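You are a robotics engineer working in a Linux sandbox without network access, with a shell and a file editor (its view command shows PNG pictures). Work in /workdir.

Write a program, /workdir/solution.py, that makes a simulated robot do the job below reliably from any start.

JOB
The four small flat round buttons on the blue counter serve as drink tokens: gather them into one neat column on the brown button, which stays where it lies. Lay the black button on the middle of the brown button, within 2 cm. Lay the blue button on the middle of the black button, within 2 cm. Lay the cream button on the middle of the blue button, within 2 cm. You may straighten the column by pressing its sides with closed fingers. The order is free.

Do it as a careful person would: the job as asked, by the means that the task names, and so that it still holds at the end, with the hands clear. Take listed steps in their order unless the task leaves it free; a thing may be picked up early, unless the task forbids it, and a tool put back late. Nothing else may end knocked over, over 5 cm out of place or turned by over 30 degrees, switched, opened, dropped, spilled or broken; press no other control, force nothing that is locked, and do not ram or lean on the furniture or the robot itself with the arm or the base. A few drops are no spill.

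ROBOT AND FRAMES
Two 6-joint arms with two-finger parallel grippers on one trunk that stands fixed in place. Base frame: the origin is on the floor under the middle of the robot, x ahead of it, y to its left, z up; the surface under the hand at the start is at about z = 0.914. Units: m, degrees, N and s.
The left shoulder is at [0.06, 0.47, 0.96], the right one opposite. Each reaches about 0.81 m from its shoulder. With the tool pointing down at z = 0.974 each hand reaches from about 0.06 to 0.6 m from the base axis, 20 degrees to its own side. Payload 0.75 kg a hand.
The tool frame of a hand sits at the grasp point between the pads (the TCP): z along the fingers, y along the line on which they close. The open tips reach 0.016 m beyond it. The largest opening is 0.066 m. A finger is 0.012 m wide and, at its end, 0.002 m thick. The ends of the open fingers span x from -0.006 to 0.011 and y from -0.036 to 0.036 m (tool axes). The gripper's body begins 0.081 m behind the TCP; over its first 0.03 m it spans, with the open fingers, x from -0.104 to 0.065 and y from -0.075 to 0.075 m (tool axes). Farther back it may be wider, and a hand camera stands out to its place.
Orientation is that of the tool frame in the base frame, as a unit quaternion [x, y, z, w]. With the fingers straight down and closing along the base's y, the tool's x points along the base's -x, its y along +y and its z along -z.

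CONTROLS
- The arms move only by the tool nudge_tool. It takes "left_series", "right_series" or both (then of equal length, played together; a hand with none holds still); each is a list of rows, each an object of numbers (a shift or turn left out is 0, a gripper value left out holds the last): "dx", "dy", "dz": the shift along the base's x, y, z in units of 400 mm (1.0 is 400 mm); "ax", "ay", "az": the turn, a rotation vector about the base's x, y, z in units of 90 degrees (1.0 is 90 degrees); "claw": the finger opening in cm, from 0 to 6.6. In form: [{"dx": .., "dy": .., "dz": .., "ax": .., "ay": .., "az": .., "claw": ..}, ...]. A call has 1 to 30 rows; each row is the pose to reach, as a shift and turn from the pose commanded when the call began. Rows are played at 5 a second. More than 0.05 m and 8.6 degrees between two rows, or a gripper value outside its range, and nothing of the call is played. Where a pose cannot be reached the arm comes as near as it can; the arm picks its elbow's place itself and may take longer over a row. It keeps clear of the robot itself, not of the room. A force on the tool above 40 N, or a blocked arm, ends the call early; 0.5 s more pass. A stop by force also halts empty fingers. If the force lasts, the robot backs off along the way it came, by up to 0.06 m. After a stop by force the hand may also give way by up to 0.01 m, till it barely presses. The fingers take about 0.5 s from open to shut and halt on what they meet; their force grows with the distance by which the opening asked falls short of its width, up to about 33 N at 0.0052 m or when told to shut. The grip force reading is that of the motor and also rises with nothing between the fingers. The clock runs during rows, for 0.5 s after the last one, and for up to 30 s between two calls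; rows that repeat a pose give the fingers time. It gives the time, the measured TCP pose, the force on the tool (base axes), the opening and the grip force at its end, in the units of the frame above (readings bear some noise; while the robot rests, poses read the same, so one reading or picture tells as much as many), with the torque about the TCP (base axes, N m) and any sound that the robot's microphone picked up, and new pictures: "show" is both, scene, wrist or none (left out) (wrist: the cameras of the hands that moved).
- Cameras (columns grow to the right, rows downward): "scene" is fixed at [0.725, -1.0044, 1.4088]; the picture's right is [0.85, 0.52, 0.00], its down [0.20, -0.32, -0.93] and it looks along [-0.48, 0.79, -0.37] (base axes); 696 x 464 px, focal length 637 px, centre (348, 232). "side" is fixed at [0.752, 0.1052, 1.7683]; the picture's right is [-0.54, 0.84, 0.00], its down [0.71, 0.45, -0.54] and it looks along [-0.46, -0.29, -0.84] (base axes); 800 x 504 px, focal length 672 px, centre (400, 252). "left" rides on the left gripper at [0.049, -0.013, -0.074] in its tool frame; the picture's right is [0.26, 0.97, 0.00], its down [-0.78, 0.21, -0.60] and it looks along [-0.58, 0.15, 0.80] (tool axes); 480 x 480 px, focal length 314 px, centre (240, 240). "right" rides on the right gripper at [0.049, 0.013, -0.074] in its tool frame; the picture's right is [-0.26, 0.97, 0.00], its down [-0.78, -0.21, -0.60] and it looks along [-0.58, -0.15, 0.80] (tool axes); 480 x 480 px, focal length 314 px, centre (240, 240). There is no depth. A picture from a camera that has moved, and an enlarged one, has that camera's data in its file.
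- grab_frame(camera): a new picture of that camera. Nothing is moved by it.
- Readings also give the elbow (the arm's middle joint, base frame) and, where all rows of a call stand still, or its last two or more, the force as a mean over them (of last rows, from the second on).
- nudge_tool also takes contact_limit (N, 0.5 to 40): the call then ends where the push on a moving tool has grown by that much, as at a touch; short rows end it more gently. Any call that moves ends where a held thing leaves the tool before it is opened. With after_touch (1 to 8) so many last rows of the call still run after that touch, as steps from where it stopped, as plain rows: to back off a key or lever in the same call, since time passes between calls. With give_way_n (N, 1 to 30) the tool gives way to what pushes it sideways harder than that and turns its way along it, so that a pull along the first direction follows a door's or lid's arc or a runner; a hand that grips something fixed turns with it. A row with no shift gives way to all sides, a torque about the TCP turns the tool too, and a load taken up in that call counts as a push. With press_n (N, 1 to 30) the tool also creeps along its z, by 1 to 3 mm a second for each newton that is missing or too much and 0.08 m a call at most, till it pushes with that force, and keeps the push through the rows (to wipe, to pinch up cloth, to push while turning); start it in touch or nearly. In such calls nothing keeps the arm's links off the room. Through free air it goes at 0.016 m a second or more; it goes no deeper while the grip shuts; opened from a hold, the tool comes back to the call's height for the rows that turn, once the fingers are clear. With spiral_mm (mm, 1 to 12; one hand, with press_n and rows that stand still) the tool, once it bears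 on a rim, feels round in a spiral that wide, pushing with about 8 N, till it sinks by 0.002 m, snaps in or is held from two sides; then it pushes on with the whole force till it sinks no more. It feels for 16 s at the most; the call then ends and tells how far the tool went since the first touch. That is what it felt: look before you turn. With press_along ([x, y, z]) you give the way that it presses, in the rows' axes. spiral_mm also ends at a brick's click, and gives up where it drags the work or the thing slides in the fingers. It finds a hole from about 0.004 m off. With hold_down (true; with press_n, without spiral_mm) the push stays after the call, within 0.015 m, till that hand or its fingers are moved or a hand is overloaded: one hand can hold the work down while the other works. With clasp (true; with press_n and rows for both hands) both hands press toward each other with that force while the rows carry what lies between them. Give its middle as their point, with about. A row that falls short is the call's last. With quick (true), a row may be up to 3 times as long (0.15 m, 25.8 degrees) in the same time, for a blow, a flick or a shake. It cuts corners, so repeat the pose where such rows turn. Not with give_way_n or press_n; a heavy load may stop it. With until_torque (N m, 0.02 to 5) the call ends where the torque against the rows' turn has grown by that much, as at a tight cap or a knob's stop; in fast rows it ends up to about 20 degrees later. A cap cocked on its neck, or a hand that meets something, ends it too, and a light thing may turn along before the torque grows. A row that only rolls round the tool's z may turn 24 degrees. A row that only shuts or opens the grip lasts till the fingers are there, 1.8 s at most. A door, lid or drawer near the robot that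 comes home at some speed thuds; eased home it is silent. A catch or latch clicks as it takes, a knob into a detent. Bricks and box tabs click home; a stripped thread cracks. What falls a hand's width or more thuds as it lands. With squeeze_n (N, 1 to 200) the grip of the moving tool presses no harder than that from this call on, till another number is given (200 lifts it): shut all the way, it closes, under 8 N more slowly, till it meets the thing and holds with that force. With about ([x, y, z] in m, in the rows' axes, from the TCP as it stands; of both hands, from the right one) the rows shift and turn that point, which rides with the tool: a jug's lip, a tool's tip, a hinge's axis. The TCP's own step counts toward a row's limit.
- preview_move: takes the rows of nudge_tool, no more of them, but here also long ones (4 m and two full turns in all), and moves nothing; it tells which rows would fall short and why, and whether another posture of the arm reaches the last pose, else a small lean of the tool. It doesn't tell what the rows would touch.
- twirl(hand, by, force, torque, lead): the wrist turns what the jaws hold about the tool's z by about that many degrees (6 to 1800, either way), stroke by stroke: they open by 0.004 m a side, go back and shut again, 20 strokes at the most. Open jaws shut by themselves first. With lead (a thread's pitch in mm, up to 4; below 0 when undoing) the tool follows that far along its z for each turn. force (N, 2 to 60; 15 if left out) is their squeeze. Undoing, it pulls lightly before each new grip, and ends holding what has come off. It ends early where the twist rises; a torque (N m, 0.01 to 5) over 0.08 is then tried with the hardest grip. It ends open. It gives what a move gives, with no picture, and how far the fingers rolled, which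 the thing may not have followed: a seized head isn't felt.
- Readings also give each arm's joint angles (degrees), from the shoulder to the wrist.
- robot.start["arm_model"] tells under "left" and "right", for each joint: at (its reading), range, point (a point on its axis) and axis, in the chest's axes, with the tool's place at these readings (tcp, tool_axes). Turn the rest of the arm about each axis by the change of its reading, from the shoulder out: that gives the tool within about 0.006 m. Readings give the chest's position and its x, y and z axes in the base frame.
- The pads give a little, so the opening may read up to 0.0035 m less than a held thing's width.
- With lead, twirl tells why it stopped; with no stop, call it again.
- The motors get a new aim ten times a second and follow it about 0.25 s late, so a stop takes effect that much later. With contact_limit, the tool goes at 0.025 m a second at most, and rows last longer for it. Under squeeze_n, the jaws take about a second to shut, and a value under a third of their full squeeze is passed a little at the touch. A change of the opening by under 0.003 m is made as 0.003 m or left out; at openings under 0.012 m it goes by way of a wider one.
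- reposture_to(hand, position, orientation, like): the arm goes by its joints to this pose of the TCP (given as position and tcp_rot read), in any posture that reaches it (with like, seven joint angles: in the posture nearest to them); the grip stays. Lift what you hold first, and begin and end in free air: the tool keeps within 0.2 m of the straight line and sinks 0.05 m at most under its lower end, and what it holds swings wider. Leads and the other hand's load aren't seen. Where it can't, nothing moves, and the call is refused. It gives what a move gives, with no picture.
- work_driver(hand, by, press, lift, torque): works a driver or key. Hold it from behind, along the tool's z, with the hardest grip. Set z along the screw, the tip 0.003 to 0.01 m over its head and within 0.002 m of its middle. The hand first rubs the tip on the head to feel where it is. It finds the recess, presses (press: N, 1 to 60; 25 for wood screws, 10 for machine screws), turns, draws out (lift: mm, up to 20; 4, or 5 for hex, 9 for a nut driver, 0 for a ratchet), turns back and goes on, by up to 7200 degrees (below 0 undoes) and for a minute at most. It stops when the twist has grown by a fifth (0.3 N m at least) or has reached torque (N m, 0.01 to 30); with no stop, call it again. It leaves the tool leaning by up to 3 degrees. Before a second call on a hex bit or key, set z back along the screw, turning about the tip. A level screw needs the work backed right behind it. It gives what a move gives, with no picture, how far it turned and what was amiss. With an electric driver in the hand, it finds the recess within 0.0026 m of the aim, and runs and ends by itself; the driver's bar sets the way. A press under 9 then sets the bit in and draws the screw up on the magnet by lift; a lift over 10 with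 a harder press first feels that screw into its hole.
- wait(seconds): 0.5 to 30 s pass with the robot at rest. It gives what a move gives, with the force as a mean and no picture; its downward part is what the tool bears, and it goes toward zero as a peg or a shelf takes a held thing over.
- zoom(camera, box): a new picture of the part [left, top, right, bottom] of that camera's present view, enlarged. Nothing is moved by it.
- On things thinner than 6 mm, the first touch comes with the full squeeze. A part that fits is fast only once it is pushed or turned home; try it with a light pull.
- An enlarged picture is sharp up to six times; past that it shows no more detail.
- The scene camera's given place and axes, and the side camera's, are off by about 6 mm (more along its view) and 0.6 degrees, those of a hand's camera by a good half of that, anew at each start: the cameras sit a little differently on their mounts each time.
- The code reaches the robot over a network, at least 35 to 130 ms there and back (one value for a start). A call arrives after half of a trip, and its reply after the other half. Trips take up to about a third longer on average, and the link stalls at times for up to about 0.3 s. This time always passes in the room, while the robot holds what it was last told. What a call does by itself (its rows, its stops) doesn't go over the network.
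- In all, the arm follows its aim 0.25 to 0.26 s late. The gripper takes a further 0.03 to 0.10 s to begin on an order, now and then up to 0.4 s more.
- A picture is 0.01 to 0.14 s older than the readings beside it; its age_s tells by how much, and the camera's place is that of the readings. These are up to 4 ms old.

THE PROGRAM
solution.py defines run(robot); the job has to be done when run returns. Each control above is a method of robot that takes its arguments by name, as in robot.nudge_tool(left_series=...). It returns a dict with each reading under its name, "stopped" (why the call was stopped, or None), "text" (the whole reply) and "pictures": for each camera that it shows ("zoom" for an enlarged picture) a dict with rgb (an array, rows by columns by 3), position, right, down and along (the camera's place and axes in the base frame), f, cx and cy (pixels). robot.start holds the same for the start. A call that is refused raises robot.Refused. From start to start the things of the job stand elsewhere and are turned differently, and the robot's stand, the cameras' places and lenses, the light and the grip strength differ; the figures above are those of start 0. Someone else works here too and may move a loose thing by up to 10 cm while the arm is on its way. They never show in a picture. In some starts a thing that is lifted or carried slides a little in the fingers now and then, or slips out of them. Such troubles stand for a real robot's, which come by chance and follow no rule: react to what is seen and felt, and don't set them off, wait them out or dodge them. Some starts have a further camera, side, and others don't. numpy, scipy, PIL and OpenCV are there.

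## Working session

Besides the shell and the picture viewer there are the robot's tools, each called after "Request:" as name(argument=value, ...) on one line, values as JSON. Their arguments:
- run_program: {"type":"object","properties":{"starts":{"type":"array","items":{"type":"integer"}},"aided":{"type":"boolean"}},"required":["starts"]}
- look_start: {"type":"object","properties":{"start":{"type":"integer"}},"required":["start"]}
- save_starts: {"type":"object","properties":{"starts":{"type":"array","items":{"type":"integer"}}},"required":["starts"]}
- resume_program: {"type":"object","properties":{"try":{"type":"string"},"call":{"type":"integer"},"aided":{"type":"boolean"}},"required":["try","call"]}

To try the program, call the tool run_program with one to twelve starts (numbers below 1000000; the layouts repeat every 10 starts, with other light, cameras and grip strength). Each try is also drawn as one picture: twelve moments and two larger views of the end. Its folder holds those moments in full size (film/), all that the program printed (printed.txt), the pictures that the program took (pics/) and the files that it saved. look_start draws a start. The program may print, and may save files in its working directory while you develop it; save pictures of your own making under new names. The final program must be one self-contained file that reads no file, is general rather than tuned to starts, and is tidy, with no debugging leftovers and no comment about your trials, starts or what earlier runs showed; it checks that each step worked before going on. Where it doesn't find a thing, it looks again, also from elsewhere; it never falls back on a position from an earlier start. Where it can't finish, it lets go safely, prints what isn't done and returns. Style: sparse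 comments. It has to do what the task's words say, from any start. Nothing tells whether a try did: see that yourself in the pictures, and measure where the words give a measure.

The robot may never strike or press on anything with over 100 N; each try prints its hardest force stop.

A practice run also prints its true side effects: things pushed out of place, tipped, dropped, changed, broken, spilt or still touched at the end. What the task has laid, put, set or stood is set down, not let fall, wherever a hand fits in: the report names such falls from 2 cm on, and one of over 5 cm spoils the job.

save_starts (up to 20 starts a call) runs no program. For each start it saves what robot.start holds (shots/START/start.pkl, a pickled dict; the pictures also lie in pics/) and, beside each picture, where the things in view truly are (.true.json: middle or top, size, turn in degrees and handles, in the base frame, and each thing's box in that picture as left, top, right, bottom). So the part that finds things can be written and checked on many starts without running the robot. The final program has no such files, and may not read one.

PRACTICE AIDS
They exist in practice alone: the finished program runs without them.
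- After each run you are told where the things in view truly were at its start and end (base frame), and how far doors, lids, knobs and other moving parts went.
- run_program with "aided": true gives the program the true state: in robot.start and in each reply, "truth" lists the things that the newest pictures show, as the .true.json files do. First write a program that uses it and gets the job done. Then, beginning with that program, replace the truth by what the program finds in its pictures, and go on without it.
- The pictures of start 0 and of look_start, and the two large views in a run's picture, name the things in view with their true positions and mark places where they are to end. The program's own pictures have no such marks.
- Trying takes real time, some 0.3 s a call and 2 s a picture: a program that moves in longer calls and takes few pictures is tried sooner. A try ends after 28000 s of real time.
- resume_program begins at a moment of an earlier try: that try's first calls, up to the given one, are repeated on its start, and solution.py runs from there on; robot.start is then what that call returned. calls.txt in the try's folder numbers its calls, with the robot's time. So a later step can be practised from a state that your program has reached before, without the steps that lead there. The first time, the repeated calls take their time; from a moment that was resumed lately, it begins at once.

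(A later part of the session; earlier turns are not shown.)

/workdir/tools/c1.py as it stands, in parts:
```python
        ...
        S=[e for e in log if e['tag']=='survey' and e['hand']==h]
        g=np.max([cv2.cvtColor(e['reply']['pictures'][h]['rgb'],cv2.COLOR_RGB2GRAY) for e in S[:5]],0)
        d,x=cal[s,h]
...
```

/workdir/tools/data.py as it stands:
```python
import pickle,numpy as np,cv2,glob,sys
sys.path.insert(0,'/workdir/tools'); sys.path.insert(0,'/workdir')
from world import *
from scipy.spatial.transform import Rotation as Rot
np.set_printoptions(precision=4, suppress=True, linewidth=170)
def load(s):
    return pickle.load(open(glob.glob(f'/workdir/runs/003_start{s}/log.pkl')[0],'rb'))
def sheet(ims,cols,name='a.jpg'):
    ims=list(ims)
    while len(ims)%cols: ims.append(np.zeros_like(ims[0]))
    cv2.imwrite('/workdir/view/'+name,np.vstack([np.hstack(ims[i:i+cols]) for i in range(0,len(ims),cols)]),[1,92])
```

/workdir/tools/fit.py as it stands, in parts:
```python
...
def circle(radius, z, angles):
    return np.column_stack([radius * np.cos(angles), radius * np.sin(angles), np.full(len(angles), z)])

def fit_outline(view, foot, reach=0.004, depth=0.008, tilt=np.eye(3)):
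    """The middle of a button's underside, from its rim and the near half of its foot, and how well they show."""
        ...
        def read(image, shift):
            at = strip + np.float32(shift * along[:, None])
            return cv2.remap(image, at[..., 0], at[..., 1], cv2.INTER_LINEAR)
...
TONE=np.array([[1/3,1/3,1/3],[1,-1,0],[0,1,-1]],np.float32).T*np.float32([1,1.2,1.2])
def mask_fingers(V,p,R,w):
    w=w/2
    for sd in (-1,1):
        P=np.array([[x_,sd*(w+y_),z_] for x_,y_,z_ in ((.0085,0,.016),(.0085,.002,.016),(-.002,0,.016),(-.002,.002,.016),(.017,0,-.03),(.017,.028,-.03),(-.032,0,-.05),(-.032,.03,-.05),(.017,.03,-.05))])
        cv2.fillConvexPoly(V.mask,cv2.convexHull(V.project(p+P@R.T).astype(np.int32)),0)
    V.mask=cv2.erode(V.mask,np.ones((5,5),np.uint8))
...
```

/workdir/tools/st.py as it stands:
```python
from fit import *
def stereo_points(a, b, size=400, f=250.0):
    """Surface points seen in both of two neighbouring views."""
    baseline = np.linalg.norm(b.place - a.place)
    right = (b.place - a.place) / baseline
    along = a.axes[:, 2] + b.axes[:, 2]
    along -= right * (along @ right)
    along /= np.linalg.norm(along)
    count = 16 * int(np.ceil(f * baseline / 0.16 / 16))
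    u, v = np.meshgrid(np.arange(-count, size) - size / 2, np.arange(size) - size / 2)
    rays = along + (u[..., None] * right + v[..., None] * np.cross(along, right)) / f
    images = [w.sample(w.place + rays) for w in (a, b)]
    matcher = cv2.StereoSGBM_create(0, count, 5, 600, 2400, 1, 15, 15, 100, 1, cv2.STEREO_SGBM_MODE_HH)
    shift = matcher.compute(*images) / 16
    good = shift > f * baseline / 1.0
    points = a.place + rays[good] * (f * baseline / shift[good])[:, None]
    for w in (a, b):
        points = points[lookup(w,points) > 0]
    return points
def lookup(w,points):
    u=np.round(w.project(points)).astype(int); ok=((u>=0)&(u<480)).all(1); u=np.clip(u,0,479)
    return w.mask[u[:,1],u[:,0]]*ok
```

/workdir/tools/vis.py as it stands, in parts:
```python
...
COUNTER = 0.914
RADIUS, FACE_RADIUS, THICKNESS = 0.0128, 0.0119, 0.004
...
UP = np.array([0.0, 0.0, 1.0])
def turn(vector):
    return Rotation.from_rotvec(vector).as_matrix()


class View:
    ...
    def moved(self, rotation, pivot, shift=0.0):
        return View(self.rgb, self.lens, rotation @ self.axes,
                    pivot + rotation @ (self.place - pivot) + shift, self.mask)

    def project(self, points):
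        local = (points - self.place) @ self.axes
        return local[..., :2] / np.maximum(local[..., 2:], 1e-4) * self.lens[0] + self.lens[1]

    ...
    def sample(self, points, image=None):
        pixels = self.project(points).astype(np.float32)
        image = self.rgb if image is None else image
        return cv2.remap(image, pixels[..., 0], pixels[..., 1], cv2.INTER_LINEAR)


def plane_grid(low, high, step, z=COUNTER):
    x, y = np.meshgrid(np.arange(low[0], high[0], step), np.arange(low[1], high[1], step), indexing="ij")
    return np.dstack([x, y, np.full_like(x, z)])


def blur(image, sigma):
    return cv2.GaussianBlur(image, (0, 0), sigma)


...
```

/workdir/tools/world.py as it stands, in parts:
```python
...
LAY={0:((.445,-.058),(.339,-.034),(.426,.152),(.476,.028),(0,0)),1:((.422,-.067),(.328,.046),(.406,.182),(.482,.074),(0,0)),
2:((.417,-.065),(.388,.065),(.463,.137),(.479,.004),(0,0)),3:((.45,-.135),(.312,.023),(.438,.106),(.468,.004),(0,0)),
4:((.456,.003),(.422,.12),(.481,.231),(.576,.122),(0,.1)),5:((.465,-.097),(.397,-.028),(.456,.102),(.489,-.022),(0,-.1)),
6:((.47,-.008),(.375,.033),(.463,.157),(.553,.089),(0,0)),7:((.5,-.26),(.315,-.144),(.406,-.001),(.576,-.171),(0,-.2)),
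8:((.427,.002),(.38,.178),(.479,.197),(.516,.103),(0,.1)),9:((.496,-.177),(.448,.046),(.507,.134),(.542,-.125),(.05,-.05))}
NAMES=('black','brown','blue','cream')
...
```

View /workdir/view/a.jpg

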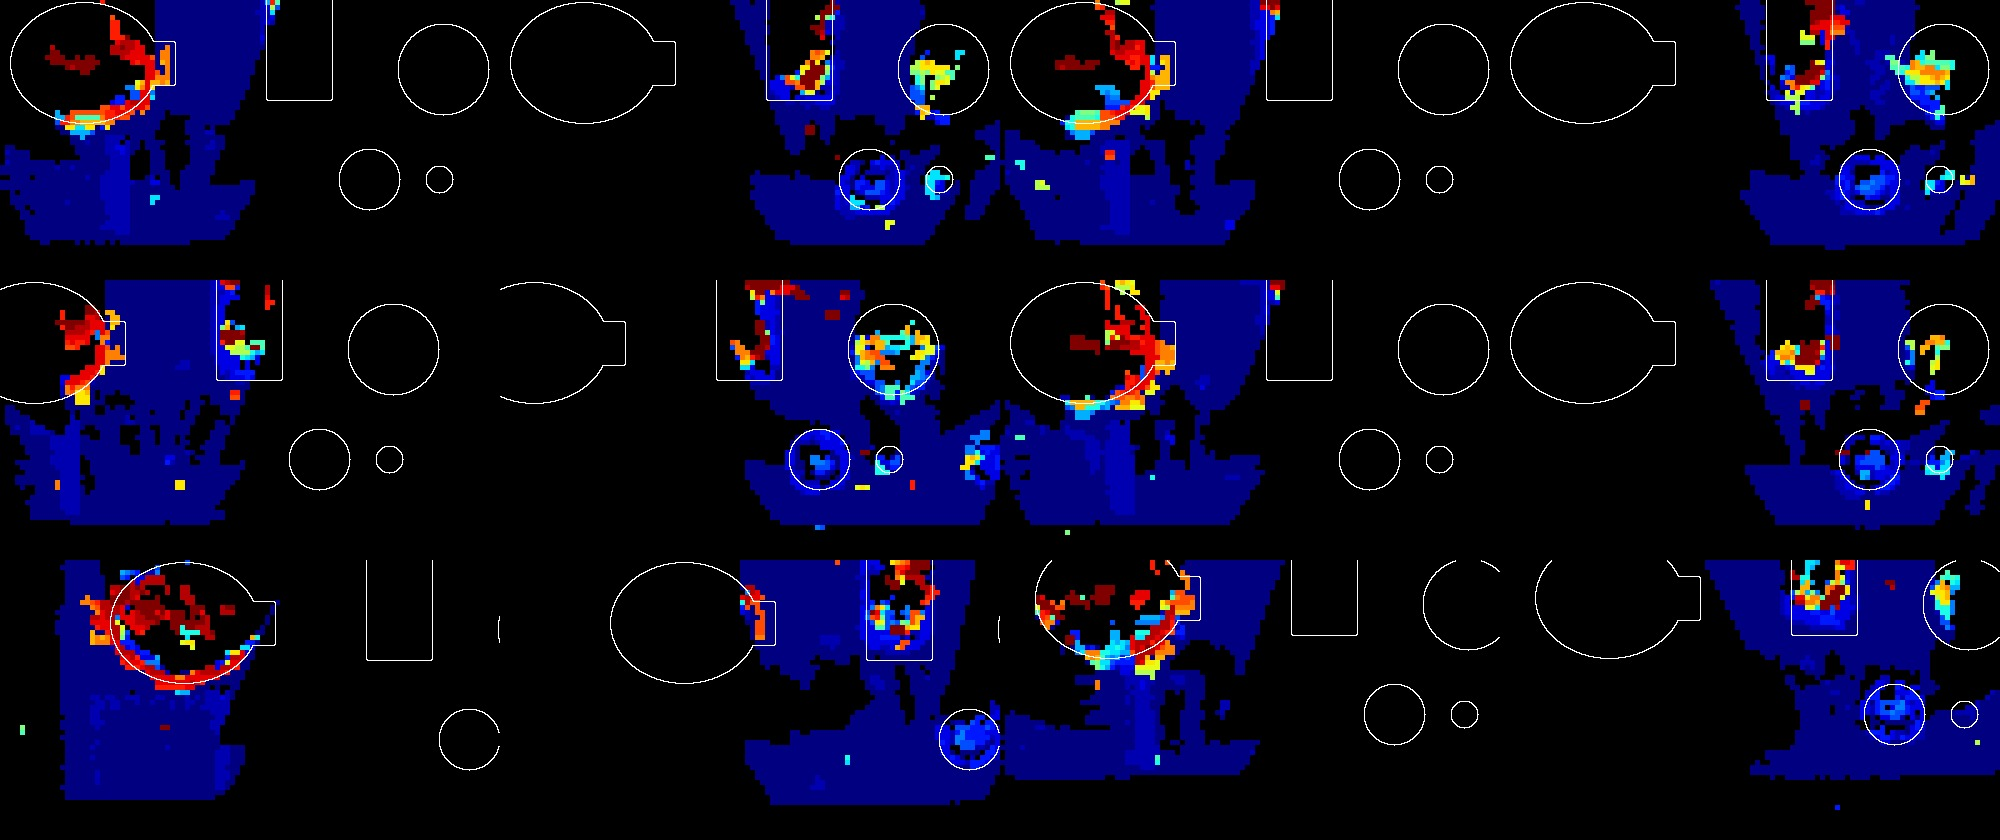

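```bash
cd /workdir/tools
cat > c3.py <<'E'
from data import *
rec=pickle.load(open('rec.pkl','rb'))
R=[q for q in rec if q[6] is not None and q[6][1]>.08]
for n in range(5):
    for grp,f in (('survey',lambda t:t=='survey'),('near',lambda t:t!='survey')):
        r=[q[6] for q in R if q[4]==n and f(q[3])]
        ro=np.array([q[4][7] for q in r]); sc=np.array([q[1] for q in r]); c=np.array([q[2] for q in r]); ang=np.degrees(np.arctan2(c[:,0],c[:,1]+c[:,2]))
        print(n,grp,len(r),'rough',np.percentile(ro,[5,50,90,98]).round(2),'ratio',np.percentile(ro/sc,[2,10,50,90,98]).round(2),'ang',np.percentile(ang,[0,2,50,98,100]).round(), 'pass',((ro/sc<.6)&(sc>.12)).sum())
F=[q for q in R if q[4]==4 and q[6][4][7]/q[6][1]<.6 and q[6][1]>.15]
print(len(F)); import collections
ims=[]
for s in (21,26,27):
    log=load(s)
    from cal import mk; from vis import *
    cal=pickle.load(open('cal.pkl','rb'))
    for q in [q for q in F if q[0]==s][:20]:
        d,x=cal[s,q[1]]; V,p,_=mk(log[q[2]],d); V=V.moved(turn(x[:3]),p,x[3]*UP*(q[3]=='survey')); c=q[6][0]
        im=cv2.resize(V.sample(plane_grid(c-.04,c+.04,.001)),(130,130))[::-1,::-1,::-1].copy(); cv2.putText(im,'%.2f %.2f'%(q[6][1],q[6][4][7]),(2,12),0,.45,(0,255,255)); ims.append(im)
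sheet(ims,12)
E
python3 c3.py
```

```text
0 survey 62 rough [0.03 0.06 0.14 0.61] ratio [0.06 0.07 0.18 0.67 4.34] ang [-90. -88. -85.  60. 126.] pass 54
0 near 84 rough [0.04 0.08 0.17 0.24] ratio [0.05 0.08 0.24 0.66 1.25] ang [-90. -87. -82.  86.  87.] pass 73
1 survey 69 rough [0.03 0.05 0.09 0.16] ratio [0.02 0.03 0.08 0.19 0.3 ] ang [-56. -49. -30. -20. -20.] pass 68
1 near 73 rough [0.03 0.07 0.2  0.26] ratio [0.02 0.03 0.09 0.25 0.59] ang [-55. -52. -29. -19.  -6.] pass 71
2 survey 63 rough [0.03 0.07 0.12 0.22] ratio [0.04 0.05 0.15 0.29 1.08] ang [-170. -166. -151.  -89.  150.] pass 61
2 near 74 rough [0.04 0.09 0.2  0.27] ratio [0.03 0.05 0.15 0.49 1.57] ang [-169. -168. -154. -117.   85.] pass 68
3 survey 57 rough [0.04 0.06 0.1  0.18] ratio [0.05 0.07 0.14 0.28 0.41] ang [47. 50. 62. 79. 79.] pass 57
3 near 95 rough [0.04 0.08 0.16 0.22] ratio [0.05 0.08 0.15 0.34 0.92] ang [-24.  32.  58.  74.  75.] pass 90
4 survey 4125 rough [0.07 0.26 0.55 0.75] ratio [0.05 0.09 1.34 4.16 7.1 ] ang [-179. -154.  -88.  112.  179.] pass 1387
4 near 1171 rough [0.13 0.35 0.55 0.72] ratio [0.26 0.84 2.21 4.32 6.9 ] ang [-178. -158.  -87.  139.  179.] pass 67
1454
```

View /workdir/view/a.jpg

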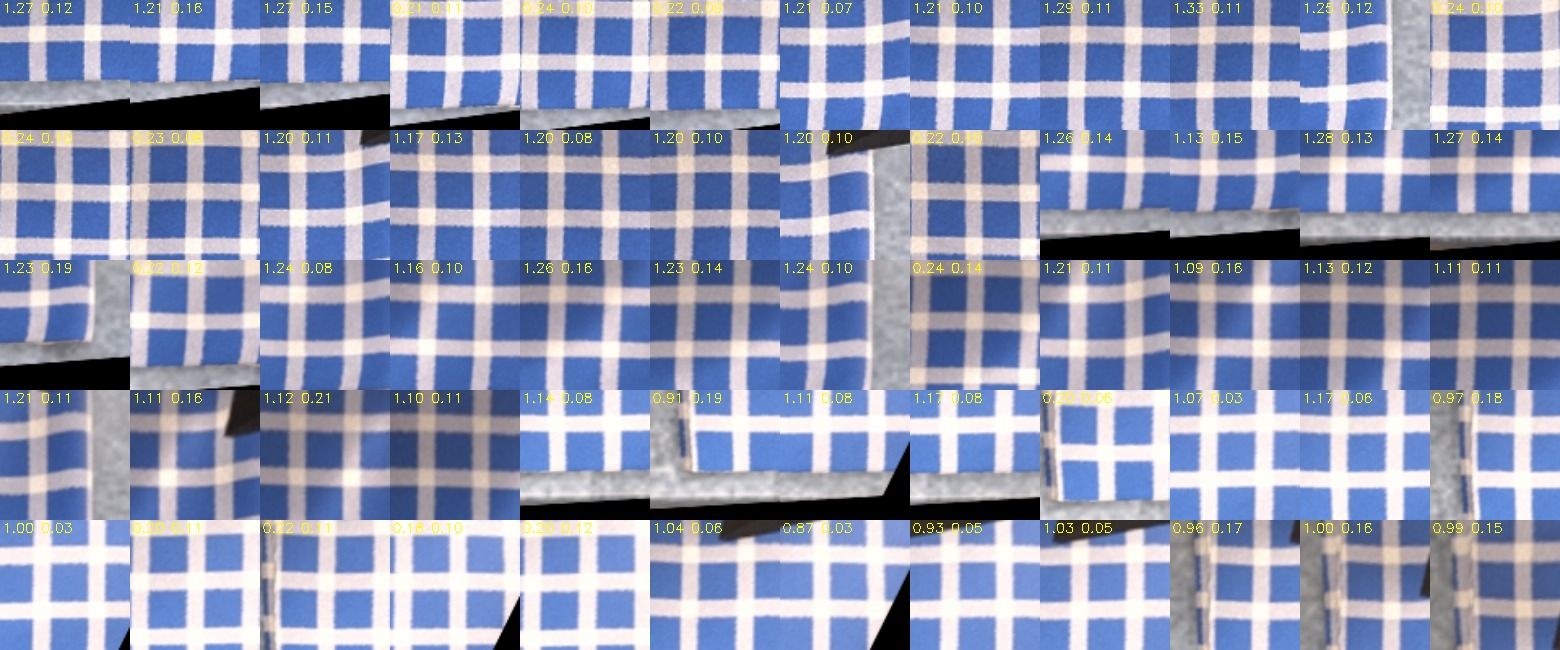

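```bash
cd /workdir/tools && cat > det2.py <<'E'
from fit import *
import fit
fit.FACE_RADIUS=FACE_RADIUS=0.0123; fit.RADIUS=RADIUS=0.013; fit.WAIST=0.0015
HUES = {"black": -85, "brown": -32, "blue": -152, "cream": 60}
def rims(view, low, high, z, step):
    """Places at height z that are ringed by an edge of a button's size, with the share of the ring that shows."""
    grid = plane_grid(low, high, step, z)
    tone = blur(np.sqrt(view.sample(grid).astype(np.float32) + 8) @ TONE, 1.0)
    seen = view.sample(grid, view.mask).astype(np.float32)
    du, dv = cv2.Sobel(tone, -1, 1, 0) / 8, cv2.Sobel(tone, -1, 0, 1) / 8
    size = np.sqrt((du ** 2 + dv ** 2).sum(2))
    weight = seen / (size + 0.5 * blur(size, 3) + 0.06)
    score = np.zeros_like(seen)
    for c, s, _ in circle(1, 0, np.linspace(0, np.pi, 16, endpoint=False)):
        edge = (np.linalg.norm(c * du + s * dv, axis=2) - np.linalg.norm(c * dv - s * du, axis=2)) * weight
        for r in (FACE_RADIUS / step, -FACE_RADIUS / step):
            score += cv2.warpAffine(edge, np.array([[1, 0, r * c], [0, 1, r * s]]), seen.shape[::-1]) / 32
    peaks = (score == cv2.dilate(score, np.ones((int(0.02 / step),) * 2, np.uint8))) & (score > 0.12)
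    return sorted(zip(score[peaks], grid[peaks]), key=lambda peak: -peak[0])
def colour_of(view, top):
    def tones(radii, z):
        points = np.array([[*top[:2], z] + circle(r, 0, np.linspace(0, 2 * np.pi, 24, endpoint=False)) for r in radii])
        return np.log(view.sample(points)[view.sample(points, view.mask) > 0] + 12.0)
    face, around = tones((0.002,0.007,0.009, 0.0105), top[2]), tones((0.02, 0.025,0.03), top[2])
    if len(face)<48 or len(around)<24: return None
    ground = np.median(around, axis=0)
    rough = np.percentile(np.linalg.norm((around - ground) @ TONE2, axis=1), 65)
    c=(face-ground).mean(0)
    return np.degrees(np.arctan2(c.mean(), c[0]-c[2])), np.hypot(c.mean(),c[0]-c[2]), rough
TONE2=np.array([[1/3,1,0],[1/3,0,0],[1/3,-1,0]])*[1,2,0]
E
cat > c4.py <<'E'
from data import *; from det2 import *; from cal import mk
cal=pickle.load(open('cal.pkl','rb')); rec=[]
import time
for s in range(20,30):
    log=load(s); lay=log[0]['lay']
    for h in ('left','right'):
        d,x=cal[s,h]
        for k,e in enumerate(log):
            if e.get('hand')!=h or h not in e['reply'].get('pictures',{}): continue
            V,p,R=mk(e,d); mask_fingers(V,p,R,e['reply'][h+'_width']); sv=e['tag']=='survey'
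            if sv and p[2]<1.07: continue
            V=V.moved(turn(x[:3]),p,x[3]*UP*sv)
            t=time.time()
            if sv: D=rims(V,(0.25,-0.42),(0.68,0.42),COUNTER+.004,.00125); ns=range(4)
            else: n=NAMES.index(e['tag'].split()[1]); b=np.array(LAY[lay][n]); D=rims(V,b-.08,b+.08,COUNTER+.004,.0008); ns=range(4)
            D=[(sc,c,colour_of(V,c)) for sc,c in D]; D=[q for q in D if q[2]]; used=set()
            for n in ns:
                b=LAY[lay][n]; u=V.project(np.r_[b,.916]); vis=(30<u).all() and (u<450).all() and V.mask[int(u[1])-14:int(u[1])+15,int(u[0])-18:int(u[0])+19].all() and (sv or e['tag'].endswith(NAMES[n]))
                c=[i for i,q in enumerate(D) if np.linalg.norm(q[1][:2]-b)<0.035]
                if c: used.add(c[0]); rec.append((s,h,k,e['tag'],n,vis,D[c[0]]))
                elif vis: rec.append((s,h,k,e['tag'],n,vis,None))
            rec+=[(s,h,k,e['tag'],4,True,q) for i,q in enumerate(D) if i not in used]
pickle.dump(rec,open('rec2.pkl','wb'))
E
python3 c4.py; cat > c5.py <<'E'
from data import *
rec=pickle.load(open('rec2.pkl','rb'))
P=lambda a,q:np.percentile(a,q).round(2)
for grp,f in (('survey',lambda t:t=='survey'),('near',lambda t:t!='survey')):
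    for n in range(5):
        r=[q[6] for q in rec if q[4]==n and f(q[3]) and q[5]]; miss=sum(q is None for q in r); r=[q for q in r if q]
        A=np.array([(q[0],*q[2]) for q in r])
        print(grp,n,len(r),'miss',miss,'sc',P(A[:,0],[0,2,10,50,99,100]),'ang',P(A[:,1],[0,2,50,98,100]).round(),'mag',P(A[:,2],[0,2,50]),'ratio',P(A[:,3]/A[:,2],[1,50,90,98]),'pass',((A[:,0]>.2)&(A[:,2]>.15)&(A[:,3]<.7*A[:,2])).sum())
E
python3 c5.py
```

```text
survey 0 33 miss 0 sc [0.36 0.41 0.45 0.55 0.7  0.7 ] ang [-89. -87. -83. -77. -76.] mag [0.37 0.38 0.5 ] ratio [0.08 0.12 0.2  0.32] pass 33
survey 1 39 miss 0 sc [0.53 0.55 0.57 0.6  0.64 0.64] ang [-43. -42. -26. -19. -19.] mag [0.33 0.35 0.59] ratio [0.07 0.11 0.17 0.25] pass 39
survey 2 33 miss 0 sc [0.19 0.22 0.54 0.59 0.65 0.66] ang [-169. -167. -156.  -50.   64.] mag [0.01 0.05 0.42] ratio [0.08 0.17 0.37 2.82] pass 31
survey 3 33 miss 0 sc [0.24 0.45 0.57 0.63 0.68 0.68] ang [-137.  -20.   61.   76.   79.] mag [0.02 0.1  0.43] ratio [0.11 0.18 0.38 1.65] pass 32
survey 4 17578 miss 0 sc [0.12 0.12 0.13 0.16 0.46 0.66] ang [-180. -162.    2.  159.  180.] mag [0.   0.   0.03] ratio [ 0.32  3.11 10.12 27.02] pass 796
near 0 64 miss 0 sc [0.35 0.4  0.44 0.51 0.61 0.62] ang [-89. -85. -78. -67. -64.] mag [0.17 0.29 0.53] ratio [0.09 0.23 0.47 1.08] pass 60
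near 1 68 miss 0 sc [0.46 0.5  0.55 0.59 0.65 0.65] ang [-45. -40. -26. -21. -15.] mag [0.37 0.38 0.73] ratio [0.07 0.15 0.34 0.47] pass 67
near 2 44 miss 0 sc [0.48 0.51 0.53 0.58 0.64 0.65] ang [-170. -170. -159. -144. -143.] mag [0.28 0.3  0.41] ratio [0.08 0.28 0.64 0.86] pass 41
near 3 56 miss 0 sc [0.44 0.53 0.58 0.64 0.7  0.7 ] ang [40. 43. 54. 71. 72.] mag [0.33 0.34 0.47] ratio [0.12 0.23 0.41 0.47] pass 55
near 4 5655 miss 0 sc [0.12 0.12 0.13 0.16 0.26 0.41] ang [-180. -160.   44.  155.  180.] mag [0.   0.   0.03] ratio [ 0.5   3.01 10.16 23.79] pass 65
```

```bash
cd /workdir/tools && cat > c6.py <<'E'
from data import *; from det2 import *; from cal import mk
rec=pickle.load(open('rec2.pkl','rb')); cal=pickle.load(open('cal.pkl','rb'))
F=[q for q in rec if q[4]==4 and q[6][0]>.31 and q[6][2][1]>.15 and q[6][2][2]<1.0*q[6][2][1]]
print(len(F)); ims=[]
T=[q for q in rec if q[4]<4 and q[5] and q[6] and (q[6][0]<.4 or q[6][2][1]<.25 or q[6][2][2]>.7*q[6][2][1])]
F=sorted(F,key=lambda q:q[6][2][2]/q[6][2][1]-q[6][0])[:44]
for s in range(20,30):
    log=load(s)
    for q in [q for q in F+T if q[0]==s]:
        d,x=cal[s,q[1]]; V,p,_=mk(log[q[2]],d); V=V.moved(turn(x[:3]),p,x[3]*UP*(q[3]=='survey')); c=q[6][1]
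        im=cv2.resize(V.sample(plane_grid(c-.04,c+.04,.001,.918)),(130,130))[::-1,::-1,::-1].copy(); cv2.putText(im,'%.2f %d %.2f %.2f'%(q[6][0],q[6][2][0],q[6][2][1],q[6][2][2]/q[6][2][1]),(1,12),0,.36,(0,255,0) if q[4]<4 else (0,0,255)); ims.append((q[4]<4,im))
sheet([i for _,i in sorted(ims,key=lambda t:t[0])],12)
E
python3 c6.py
```

```text
830
```

View /workdir/view/a.jpg

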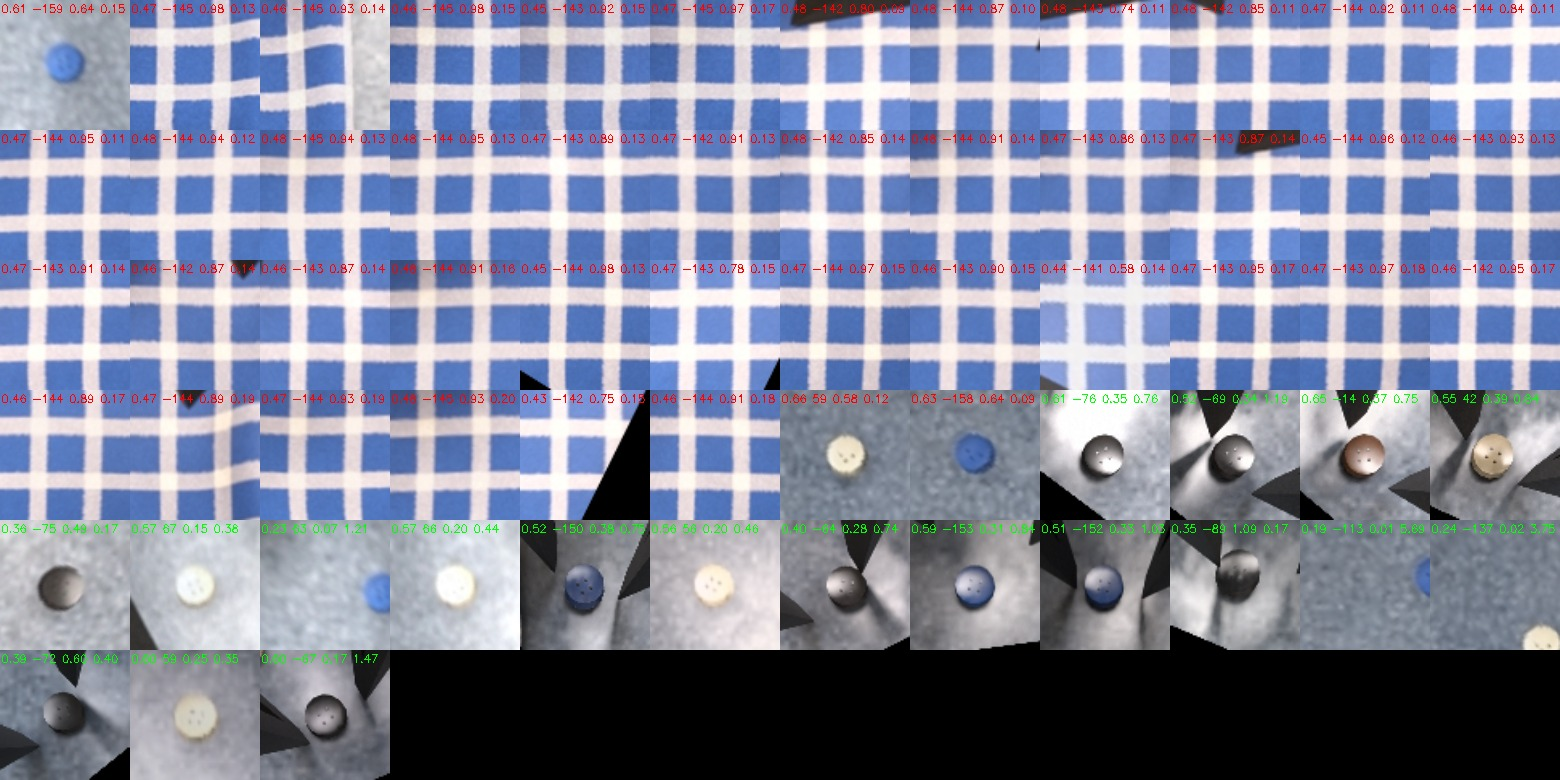

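```bash
cd /workdir/tools && python3 - <<'E'
s=open('det2.py').read()
s=s.replace("(0.02, 0.025,0.03)","(0.021, 0.027,0.033,0.039)").replace("np.percentile(np.linalg.norm((around - ground) @ TONE2, axis=1), 65)","np.percentile(abs((around - ground) @ [1,0,-1]), 70)")
open('det2.py','w').write(s)
E
python3 c4.py; cat > c7.py <<'E'
from data import *
rec=pickle.load(open('rec2.pkl','rb'))
T=np.array([(q[6][0],*q[6][2]) for q in rec if q[4]<4 and q[6] and q[6][0]>.33]); print('true rough',np.percentile(T[:,3],[50,90,99,100]))
F=[q for q in rec if q[4]==4 and q[6][0]>.31 and q[6][2][1]>.13]
print(np.histogram([q[6][2][2] for q in F],[0,.1,.15,.2,.3,.4,2])[0])
for q in F:
    if q[6][2][2]<.2: print(q[:4],round(q[6][0],2),q[6][1][:2].round(3),np.round(q[6][2],2))
E
python3 c7.py; cat > d5.py <<'E'
from d3 import *
fit.FACE_RADIUS,fit.RADIUS,fit.WAIST=.0123,.013,.0015
dz={(q['s'],q['h'],q['name']):q['dz'] for q in N}; o=[]
for k,v in P.items():
    f=v['f']
    for t in('far','hi','lo'): f,s,_=fit_outline(v[t][0],f,depth=.012)
    o.append((f[2]-COUNTER+dz[k],f[2]-COUNTER))
o=np.array(o)*1000; print(np.percentile(o[:,0],[0,5,25,50,75,95,100]).round(1),np.percentile(o[:,1],[0,5,50,95,100]).round(1))
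E
python3 d5.py
```

```text
true rough [0.0182 0.0325 0.0537 0.0649]
[ 41  34  49 110 142 588]
(20, 'left', 5, 'survey') 0.45 [0.374 0.259] [-144.93    0.94    0.17]
(20, 'left', 5, 'survey') 0.44 [0.305 0.26 ] [-149.95    0.89    0.15]
(20, 'left', 6, 'survey') 0.46 [0.307 0.261] [-149.39    0.94    0.13]
(20, 'left', 7, 'survey') 0.42 [0.481 0.26 ] [-169.25    0.38    0.15]
(20, 'left', 8, 'survey') 0.45 [0.307 0.261] [-153.84    0.61    0.17]
(20, 'right', 67, 'survey') 0.53 [ 0.537 -0.384] [81.88  0.58  0.08]
(20, 'right', 71, 'survey') 0.38 [0.462 0.234] [145.83   0.37   0.07]
(20, 'right', 71, 'survey') 0.31 [0.512 0.314] [-96.7    0.46   0.16]
(20, 'right', 99, 'touch brown') 0.32 [ 0.343 -0.08 ] [85.01  0.48  0.05]
(21, 'left', 5, 'survey') 0.46 [0.374 0.26 ] [-148.01    0.86    0.13]
(21, 'left', 5, 'survey') 0.45 [0.306 0.261] [-152.68    0.75    0.19]
(21, 'left', 6, 'survey') 0.46 [0.307 0.262] [-152.25    0.85    0.08]
(21, 'left', 6, 'survey') 0.4 [0.48  0.259] [-163.86    0.42    0.17]
(21, 'left', 7, 'survey') 0.47 [0.307 0.262] [-153.95    0.81    0.16]
(21, 'left', 7, 'survey') 0.37 [0.481 0.262] [-164.03    0.4     0.15]
(21, 'left', 8, 'survey') 0.39 [0.309 0.26 ] [-158.83    0.54    0.16]
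(21, 'right', 60, 'survey') 0.54 [ 0.539 -0.386] [70.1   0.46  0.09]
(21, 'right', 61, 'survey') 0.31 [ 0.535 -0.395] [75.8   0.5   0.15]
(21, 'right', 64, 'survey') 0.38 [0.47  0.239] [155.08   0.33   0.03]
(22, 'left', 5, 'survey') 0.47 [0.342 0.262] [-149.66    0.83    0.11]
(22, 'left', 5, 'survey') 0.46 [0.377 0.264] [-147.06    0.86    0.12]
(22, 'left', 5, 'survey') 0.45 [0.309 0.264] [-151.17    0.81    0.09]
(22, 'left', 5, 'survey') 0.38 [0.485 0.264] [-167.48    0.47    0.2 ]
(22, 'left', 6, 'survey') 0.47 [0.312 0.262] [-150.5     0.87    0.08]
(22, 'left', 6, 'survey') 0.46 [0.384 0.262] [-145.72    0.91    0.19]
(22, 'left', 6, 'survey') 0.39 [0.494 0.261] [-161.87    0.45    0.2 ]
(22, 'left', 7, 'survey') 0.46 [0.385 0.262] [-147.85    0.75    0.12]
(22, 'left', 7, 'survey') 0.46 [0.314 0.261] [-152.48    0.76    0.13]
(22, 'left', 7, 'survey') 0.44 [0.422 0.264] [-150.88    0.71    0.09]
(22, 'left', 7, 'survey') 0.44 [0.459 0.264] [-153.54    0.57    0.18]
(22, 'left', 7, 'survey') 0.38 [0.496 0.264] [-168.81    0.45    0.13]
(22, 'left', 8, 'survey') 0.46 [0.312 0.262] [-151.76    0.58    0.17]
(22, 'left', 8, 'survey') 0.46 [0.384 0.264] [-149.72    0.53    0.16]
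(22, 'right', 62, 'survey') 0.55 [ 0.536 -0.381] [78.81  0.55  0.07]
(22, 'right', 62, 'survey') 0.32 [ 0.647 -0.368] [99.82  0.25  0.1 ]
(22, 'right', 66, 'survey') 0.61 [0.441 0.109] [-159.07    0.63    0.01]
(22, 'right', 66, 'survey') 0.37 [0.46 0.23] [137.38   0.43   0.05]
(23, 'left', 5, 'survey') 0.47 [0.371 0.261] [-143.91    0.88    0.16]
(23, 'left', 6, 'survey') 0.48 [0.305 0.262] [-149.37    0.88    0.09]
(23, 'left', 6, 'survey') 0.38 [0.475 0.261] [-161.54    0.37    0.19]
(23, 'left', 7, 'survey') 0.49 [0.306 0.264] [-153.96    0.75    0.2 ]
(23, 'left', 7, 'survey') 0.45 [0.444 0.264] [-153.56    0.51    0.2 ]
(23, 'left', 7, 'survey') 0.37 [0.479 0.262] [-161.55    0.38    0.1 ]
(23, 'right', 57, 'survey') 0.56 [ 0.546 -0.381] [82.81  0.64  0.08]
(24, 'left', 5, 'survey') 0.46 [0.304 0.364] [-149.89    0.91    0.13]
(24, 'left', 6, 'survey') 0.34 [0.446 0.361] [-150.58    0.57    0.16]
(24, 'right', 73, 'survey') 0.41 [ 0.561 -0.27 ] [86.89  0.71  0.07]
(24, 'right', 74, 'survey') 0.56 [ 0.552 -0.279] [77.25  0.58  0.06]
(24, 'right', 75, 'survey') 0.39 [ 0.549 -0.285] [78.7   0.52  0.07]
(24, 'right', 76, 'survey') 0.32 [ 0.392 -0.273] [55.84  0.17  0.07]
(25, 'left', 5, 'survey') 0.44 [0.47  0.379] [-151.7     0.57    0.16]
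(25, 'left', 6, 'survey') 0.47 [0.359 0.152] [-150.42    0.81    0.11]
(25, 'left', 6, 'survey') 0.46 [0.325 0.155] [-149.32    0.77    0.19]
(25, 'left', 6, 'survey') 0.45 [0.292 0.156] [-155.75    0.76    0.14]
(25, 'left', 7, 'survey') 0.45 [0.292 0.157] [-154.5     0.8     0.15]
(25, 'left', 7, 'survey') 0.41 [0.462 0.377] [-152.      0.42    0.2 ]
(25, 'left', 7, 'survey') 0.37 [0.46  0.146] [-159.34    0.41    0.16]
(25, 'left', 8, 'survey') 0.36 [0.461 0.145] [-165.69    0.35    0.12]
(25, 'left', 9, 'survey') 0.46 [0.295 0.157] [-152.94    0.83    0.13]
(25, 'left', 24, 'far blue') 0.37 [0.481 0.156] [-170.      0.29    0.13]
(25, 'left', 25, 'hi blue') 0.39 [0.482 0.16 ] [-167.9     0.38    0.13]
(25, 'left', 25, 'hi blue') 0.35 [0.443 0.16 ] [-160.73    0.56    0.2 ]
(25, 'left', 26, 'lo blue') 0.31 [0.487 0.163] [-176.31    0.36    0.05]
(25, 'left', 34, 'touch blue') 0.33 [0.412 0.1  ] [86.8   0.43  0.03]
(25, 'right', 53, 'survey') 0.47 [0.395 0.135] [-156.77    0.36    0.17]
(25, 'right', 53, 'survey') 0.42 [0.427 0.134] [-146.86    0.28    0.2 ]
(25, 'right', 53, 'survey') 0.38 [0.461 0.139] [168.16   0.29   0.12]
(25, 'right', 53, 'survey') 0.33 [0.42 0.19] [-140.2     0.3     0.18]
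(26, 'left', 5, 'survey') 0.47 [0.372 0.254] [-144.91    0.89    0.18]
(26, 'left', 5, 'survey') 0.45 [0.304 0.255] [-150.72    0.83    0.12]
(26, 'left', 6, 'survey') 0.46 [0.302 0.257] [-150.34    0.89    0.09]
(26, 'left', 6, 'survey') 0.39 [0.475 0.252] [-163.4     0.38    0.17]
(26, 'left', 6, 'survey') 0.32 [0.604 0.335] [-98.75   0.63   0.14]
(26, 'left', 7, 'survey') 0.48 [0.302 0.259] [-153.13    0.79    0.19]
(26, 'left', 7, 'survey') 0.39 [0.475 0.254] [-170.4     0.4     0.08]
(26, 'left', 8, 'survey') 0.46 [0.304 0.259] [-154.72    0.59    0.17]
(26, 'left', 55, 'touch blue') 0.32 [0.432 0.151] [85.51  0.41  0.03]
(26, 'left', 60, 'lo cream') 0.33 [0.527 0.077] [96.03  0.28  0.06]
(26, 'right', 73, 'survey') 0.55 [ 0.551 -0.383] [81.76  0.64  0.07]
(26, 'right', 77, 'survey') 0.37 [0.469 0.259] [159.52   0.31   0.06]
(27, 'left', 5, 'survey') 0.45 [0.471 0.299] [-152.1     0.52    0.16]
(27, 'left', 5, 'survey') 0.44 [0.305 0.297] [-157.98    0.63    0.16]
(27, 'left', 6, 'survey') 0.46 [0.475 0.296] [-151.63    0.57    0.16]
(27, 'left', 6, 'survey') 0.43 [0.306 0.296] [-159.2     0.69    0.2 ]
(27, 'left', 7, 'survey') 0.46 [0.311 0.057] [-153.77    0.77    0.15]
(27, 'left', 7, 'survey') 0.4 [0.487 0.054] [-170.42    0.47    0.14]
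(27, 'left', 8, 'survey') 0.47 [0.311 0.057] [-152.83    0.82    0.11]
(27, 'left', 8, 'survey') 0.44 [0.452 0.056] [-150.98    0.52    0.18]
(27, 'left', 8, 'survey') 0.42 [0.49  0.054] [171.64   0.4    0.09]
(27, 'left', 8, 'survey') 0.31 [0.64  0.142] [-96.87   0.28   0.16]
(27, 'left', 9, 'survey') 0.47 [0.31  0.059] [-152.77    0.81    0.14]
(27, 'left', 9, 'survey') 0.46 [0.414 0.059] [-148.97    0.72    0.16]
(27, 'left', 9, 'survey') 0.44 [0.45  0.057] [-150.75    0.61    0.14]
(27, 'left', 13, 'far blue') 0.41 [0.374 0.056] [-152.63    0.74    0.15]
(27, 'left', 13, 'far blue') 0.39 [0.445 0.054] [-153.92    0.56    0.2 ]
(27, 'right', 32, 'survey') 0.44 [0.304 0.082] [-157.      0.62    0.15]
(27, 'right', 33, 'survey') 0.42 [0.484 0.269] [-160.33    0.21    0.18]
(27, 'right', 33, 'survey') 0.39 [0.492 0.09 ] [166.33   0.39   0.11]
(27, 'right', 33, 'survey') 0.34 [0.552 0.176] [-84.02   0.3    0.16]
(28, 'left', 5, 'survey') 0.45 [0.302 0.362] [-149.46    0.92    0.12]
(28, 'left', 6, 'survey') 0.39 [0.479 0.361] [-170.58    0.4     0.1 ]
(28, 'left', 7, 'survey') 0.45 [0.307 0.365] [-155.14    0.56    0.18]
(28, 'right', 69, 'survey') 0.4 [ 0.542 -0.273] [77.96  0.47  0.06]
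(28, 'right', 70, 'survey') 0.52 [ 0.531 -0.284] [76.51  0.46  0.07]
(28, 'right', 71, 'survey') 0.4 [ 0.531 -0.291] [81.39  0.44  0.09]
(28, 'right', 73, 'survey') 0.66 [0.487 0.082] [58.12  0.56  0.02]
(28, 'right', 73, 'survey') 0.63 [0.451 0.166] [-158.65    0.64    0.01]
(29, 'left', 5, 'survey') 0.44 [0.36 0.21] [-155.01    0.73    0.13]
(29, 'left', 5, 'survey') 0.43 [0.394 0.211] [-151.29    0.71    0.17]
(29, 'left', 6, 'survey') 0.44 [0.365 0.209] [-153.34    0.83    0.09]
(29, 'left', 7, 'survey') 0.44 [0.365 0.209] [-150.5     0.88    0.08]
(29, 'left', 7, 'survey') 0.36 [0.547 0.21 ] [-167.34    0.36    0.12]
(29, 'left', 8, 'survey') 0.45 [0.364 0.211] [-154.69    0.7     0.11]
(29, 'left', 8, 'survey') 0.37 [0.546 0.214] [177.22   0.39   0.03]
(29, 'left', 9, 'survey') 0.38 [0.362 0.202] [-155.33    0.63    0.03]
(29, 'left', 9, 'survey') 0.34 [0.397 0.202] [-150.66    0.6     0.04]
(29, 'right', 41, 'survey') 0.44 [0.469 0.237] [-148.2     0.41    0.17]
(29, 'right', 41, 'survey') 0.44 [0.459 0.267] [-136.79    0.28    0.2 ]
(29, 'right', 41, 'survey') 0.44 [0.431 0.236] [-149.98    0.44    0.15]
(29, 'right', 41, 'survey') 0.43 [0.494 0.266] [-134.41    0.24    0.19]
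(29, 'right', 41, 'survey') 0.4 [0.497 0.37 ] [-133.02    0.39    0.18]
(29, 'right', 41, 'survey') 0.37 [0.506 0.237] [-148.22    0.35    0.18]
(29, 'right', 41, 'survey') 0.34 [0.546 0.242] [172.72   0.34   0.09]
(29, 'right', 60, 'lo brown') 0.31 [0.476 0.001] [84.96  0.21  0.01]
[-1.1 -0.6 -0.3 -0.   0.3  0.6  0.7] [-5.2 -3.5 -1.   4.   4.6]
```

```bash
cd /workdir/tools
cat > f1.py <<'E'
from data import *; from kin import Kin
np.set_printoptions(precision=2)
for s in range(20,30,2):
    log=load(s); st=log[0]['reply']
    for h in('left','right'):
        K=Kin(st['arm_model'][h],np.array(st['chest position'])); q=K.q0.copy(); rows=[]; prev=None; c0=None
        for e in log[1:]:
            if e['hand']!=h: continue
            L=e['reply']; qm=K.ik(np.array(L[h+'_position']),Rot.from_quat(L[h+'_tcp_rot']).as_matrix(),q); qc=K.ik(e['cp'],e['cR'],qm); q=qm
            if prev is not None and e['tag'].split()[0] in('far','hi','lo','up','back','d'): rows.append(np.r_[np.degrees(qm-prev),np.degrees(qc-qm)])
            prev=qm
        r=np.array(rows); o=''
        for j in range(6):
            up=r[r[:,j]>.5,6+j]; dn=r[r[:,j]<-.5,6+j]
            if len(up) and len(dn): o+=' | %.2f (%.2f %.2f)'%((np.median(up)-np.median(dn))/2,np.std(up),np.std(dn))
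        print(s,h[0],o)
print(st['arm_model']['left'])
E
python3 f1.py; df -h /workdir | tail -1; du -sh /workdir/runs
```

```text
20 l  | 0.09 (0.30 0.00) | 1.12 (0.39 0.38) | 0.51 (0.62 0.76) | 0.43 (0.59 0.38) | -0.08 (0.00 0.00)
20 r  | 0.15 (0.04 0.00) | 1.22 (0.19 0.30) | 0.51 (0.44 0.29) | 0.21 (0.36 0.20) | -0.05 (0.00 0.00)
22 l  | -0.01 (0.05 0.11) | 1.08 (0.18 0.21) | 0.48 (0.65 0.51) | 0.15 (0.38 0.42)
22 r  | 0.13 (0.11 0.00) | 0.87 (0.23 0.34) | 0.61 (0.43 0.63) | 0.28 (0.38 0.25) | -0.36 (0.00 0.00)
24 l  | 0.07 (0.21 0.14) | 0.97 (0.19 0.26) | 0.41 (0.40 0.43) | 0.07 (0.45 0.25) | 0.27 (0.31 0.27) | 0.05 (0.23 0.18)
24 r  | 1.17 (0.08 0.00) | 0.33 (0.53 0.56) | 0.23 (0.44 0.35)
26 l  | 0.20 (0.17 0.10) | 1.15 (0.61 0.30) | 0.49 (0.90 0.88) | 0.10 (0.09 0.26) | 0.30 (0.73 0.67) | 0.33 (0.32 0.18)
26 r  | 1.16 (0.17 0.12) | 0.56 (0.43 0.52) | 0.31 (0.34 0.15) | 0.14 (0.00 0.00)
28 l  | 0.17 (0.06 0.10) | 0.95 (0.10 0.43) | 0.51 (0.39 0.32) | 0.19 (0.28 0.25) | -0.02 (0.17 0.00)
28 r  | 1.16 (0.25 0.00) | 0.06 (0.39 0.43) | 0.15 (0.19 0.20)
{'at': [37.35, -4.74, 0.0, 79.74, 0.1, 105.64, 37.35], 'range': [[-175.0, 175.0], [-104.0, 70.0], [0.0, 0.0], [2.0, 178.0], [-175.0, 175.0], [-105.0, 126.0], [-175.0, 175.0]], 'point': [[0.06, 0.47, -0.048], [0.06, 0.47, 0.0], [0.06, 0.47, 0.0], [0.0875, 0.449, 0.3039], [0.241, 0.3319, 0.3557], [0.3178, 0.2733, 0.3815], [0.3168, 0.2738, 0.2768]], 'axis': [[0.0, 0.0, -1.0], [0.6066, 0.795, 0.0], [0.0, 0.0, 0.0], [0.6066, 0.795, 0.0], [-0.7679, 0.586, -0.2588], [0.607, 0.7947, -0.0017], [0.0099, -0.0054, 0.9999]], 'slides': [False, False, False, False, False, False, False], 'tcp': [0.3159, 0.2743, 0.1818], 'tool_axes': [[-1.0, -0.0004, 0.0091], [-0.0004, 1.0, 0.0054], [-0.0091, 0.0054, -0.9999]]}
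/dev/vda        252G  2.3G   79G   3% /
512M	/workdir/runs
```

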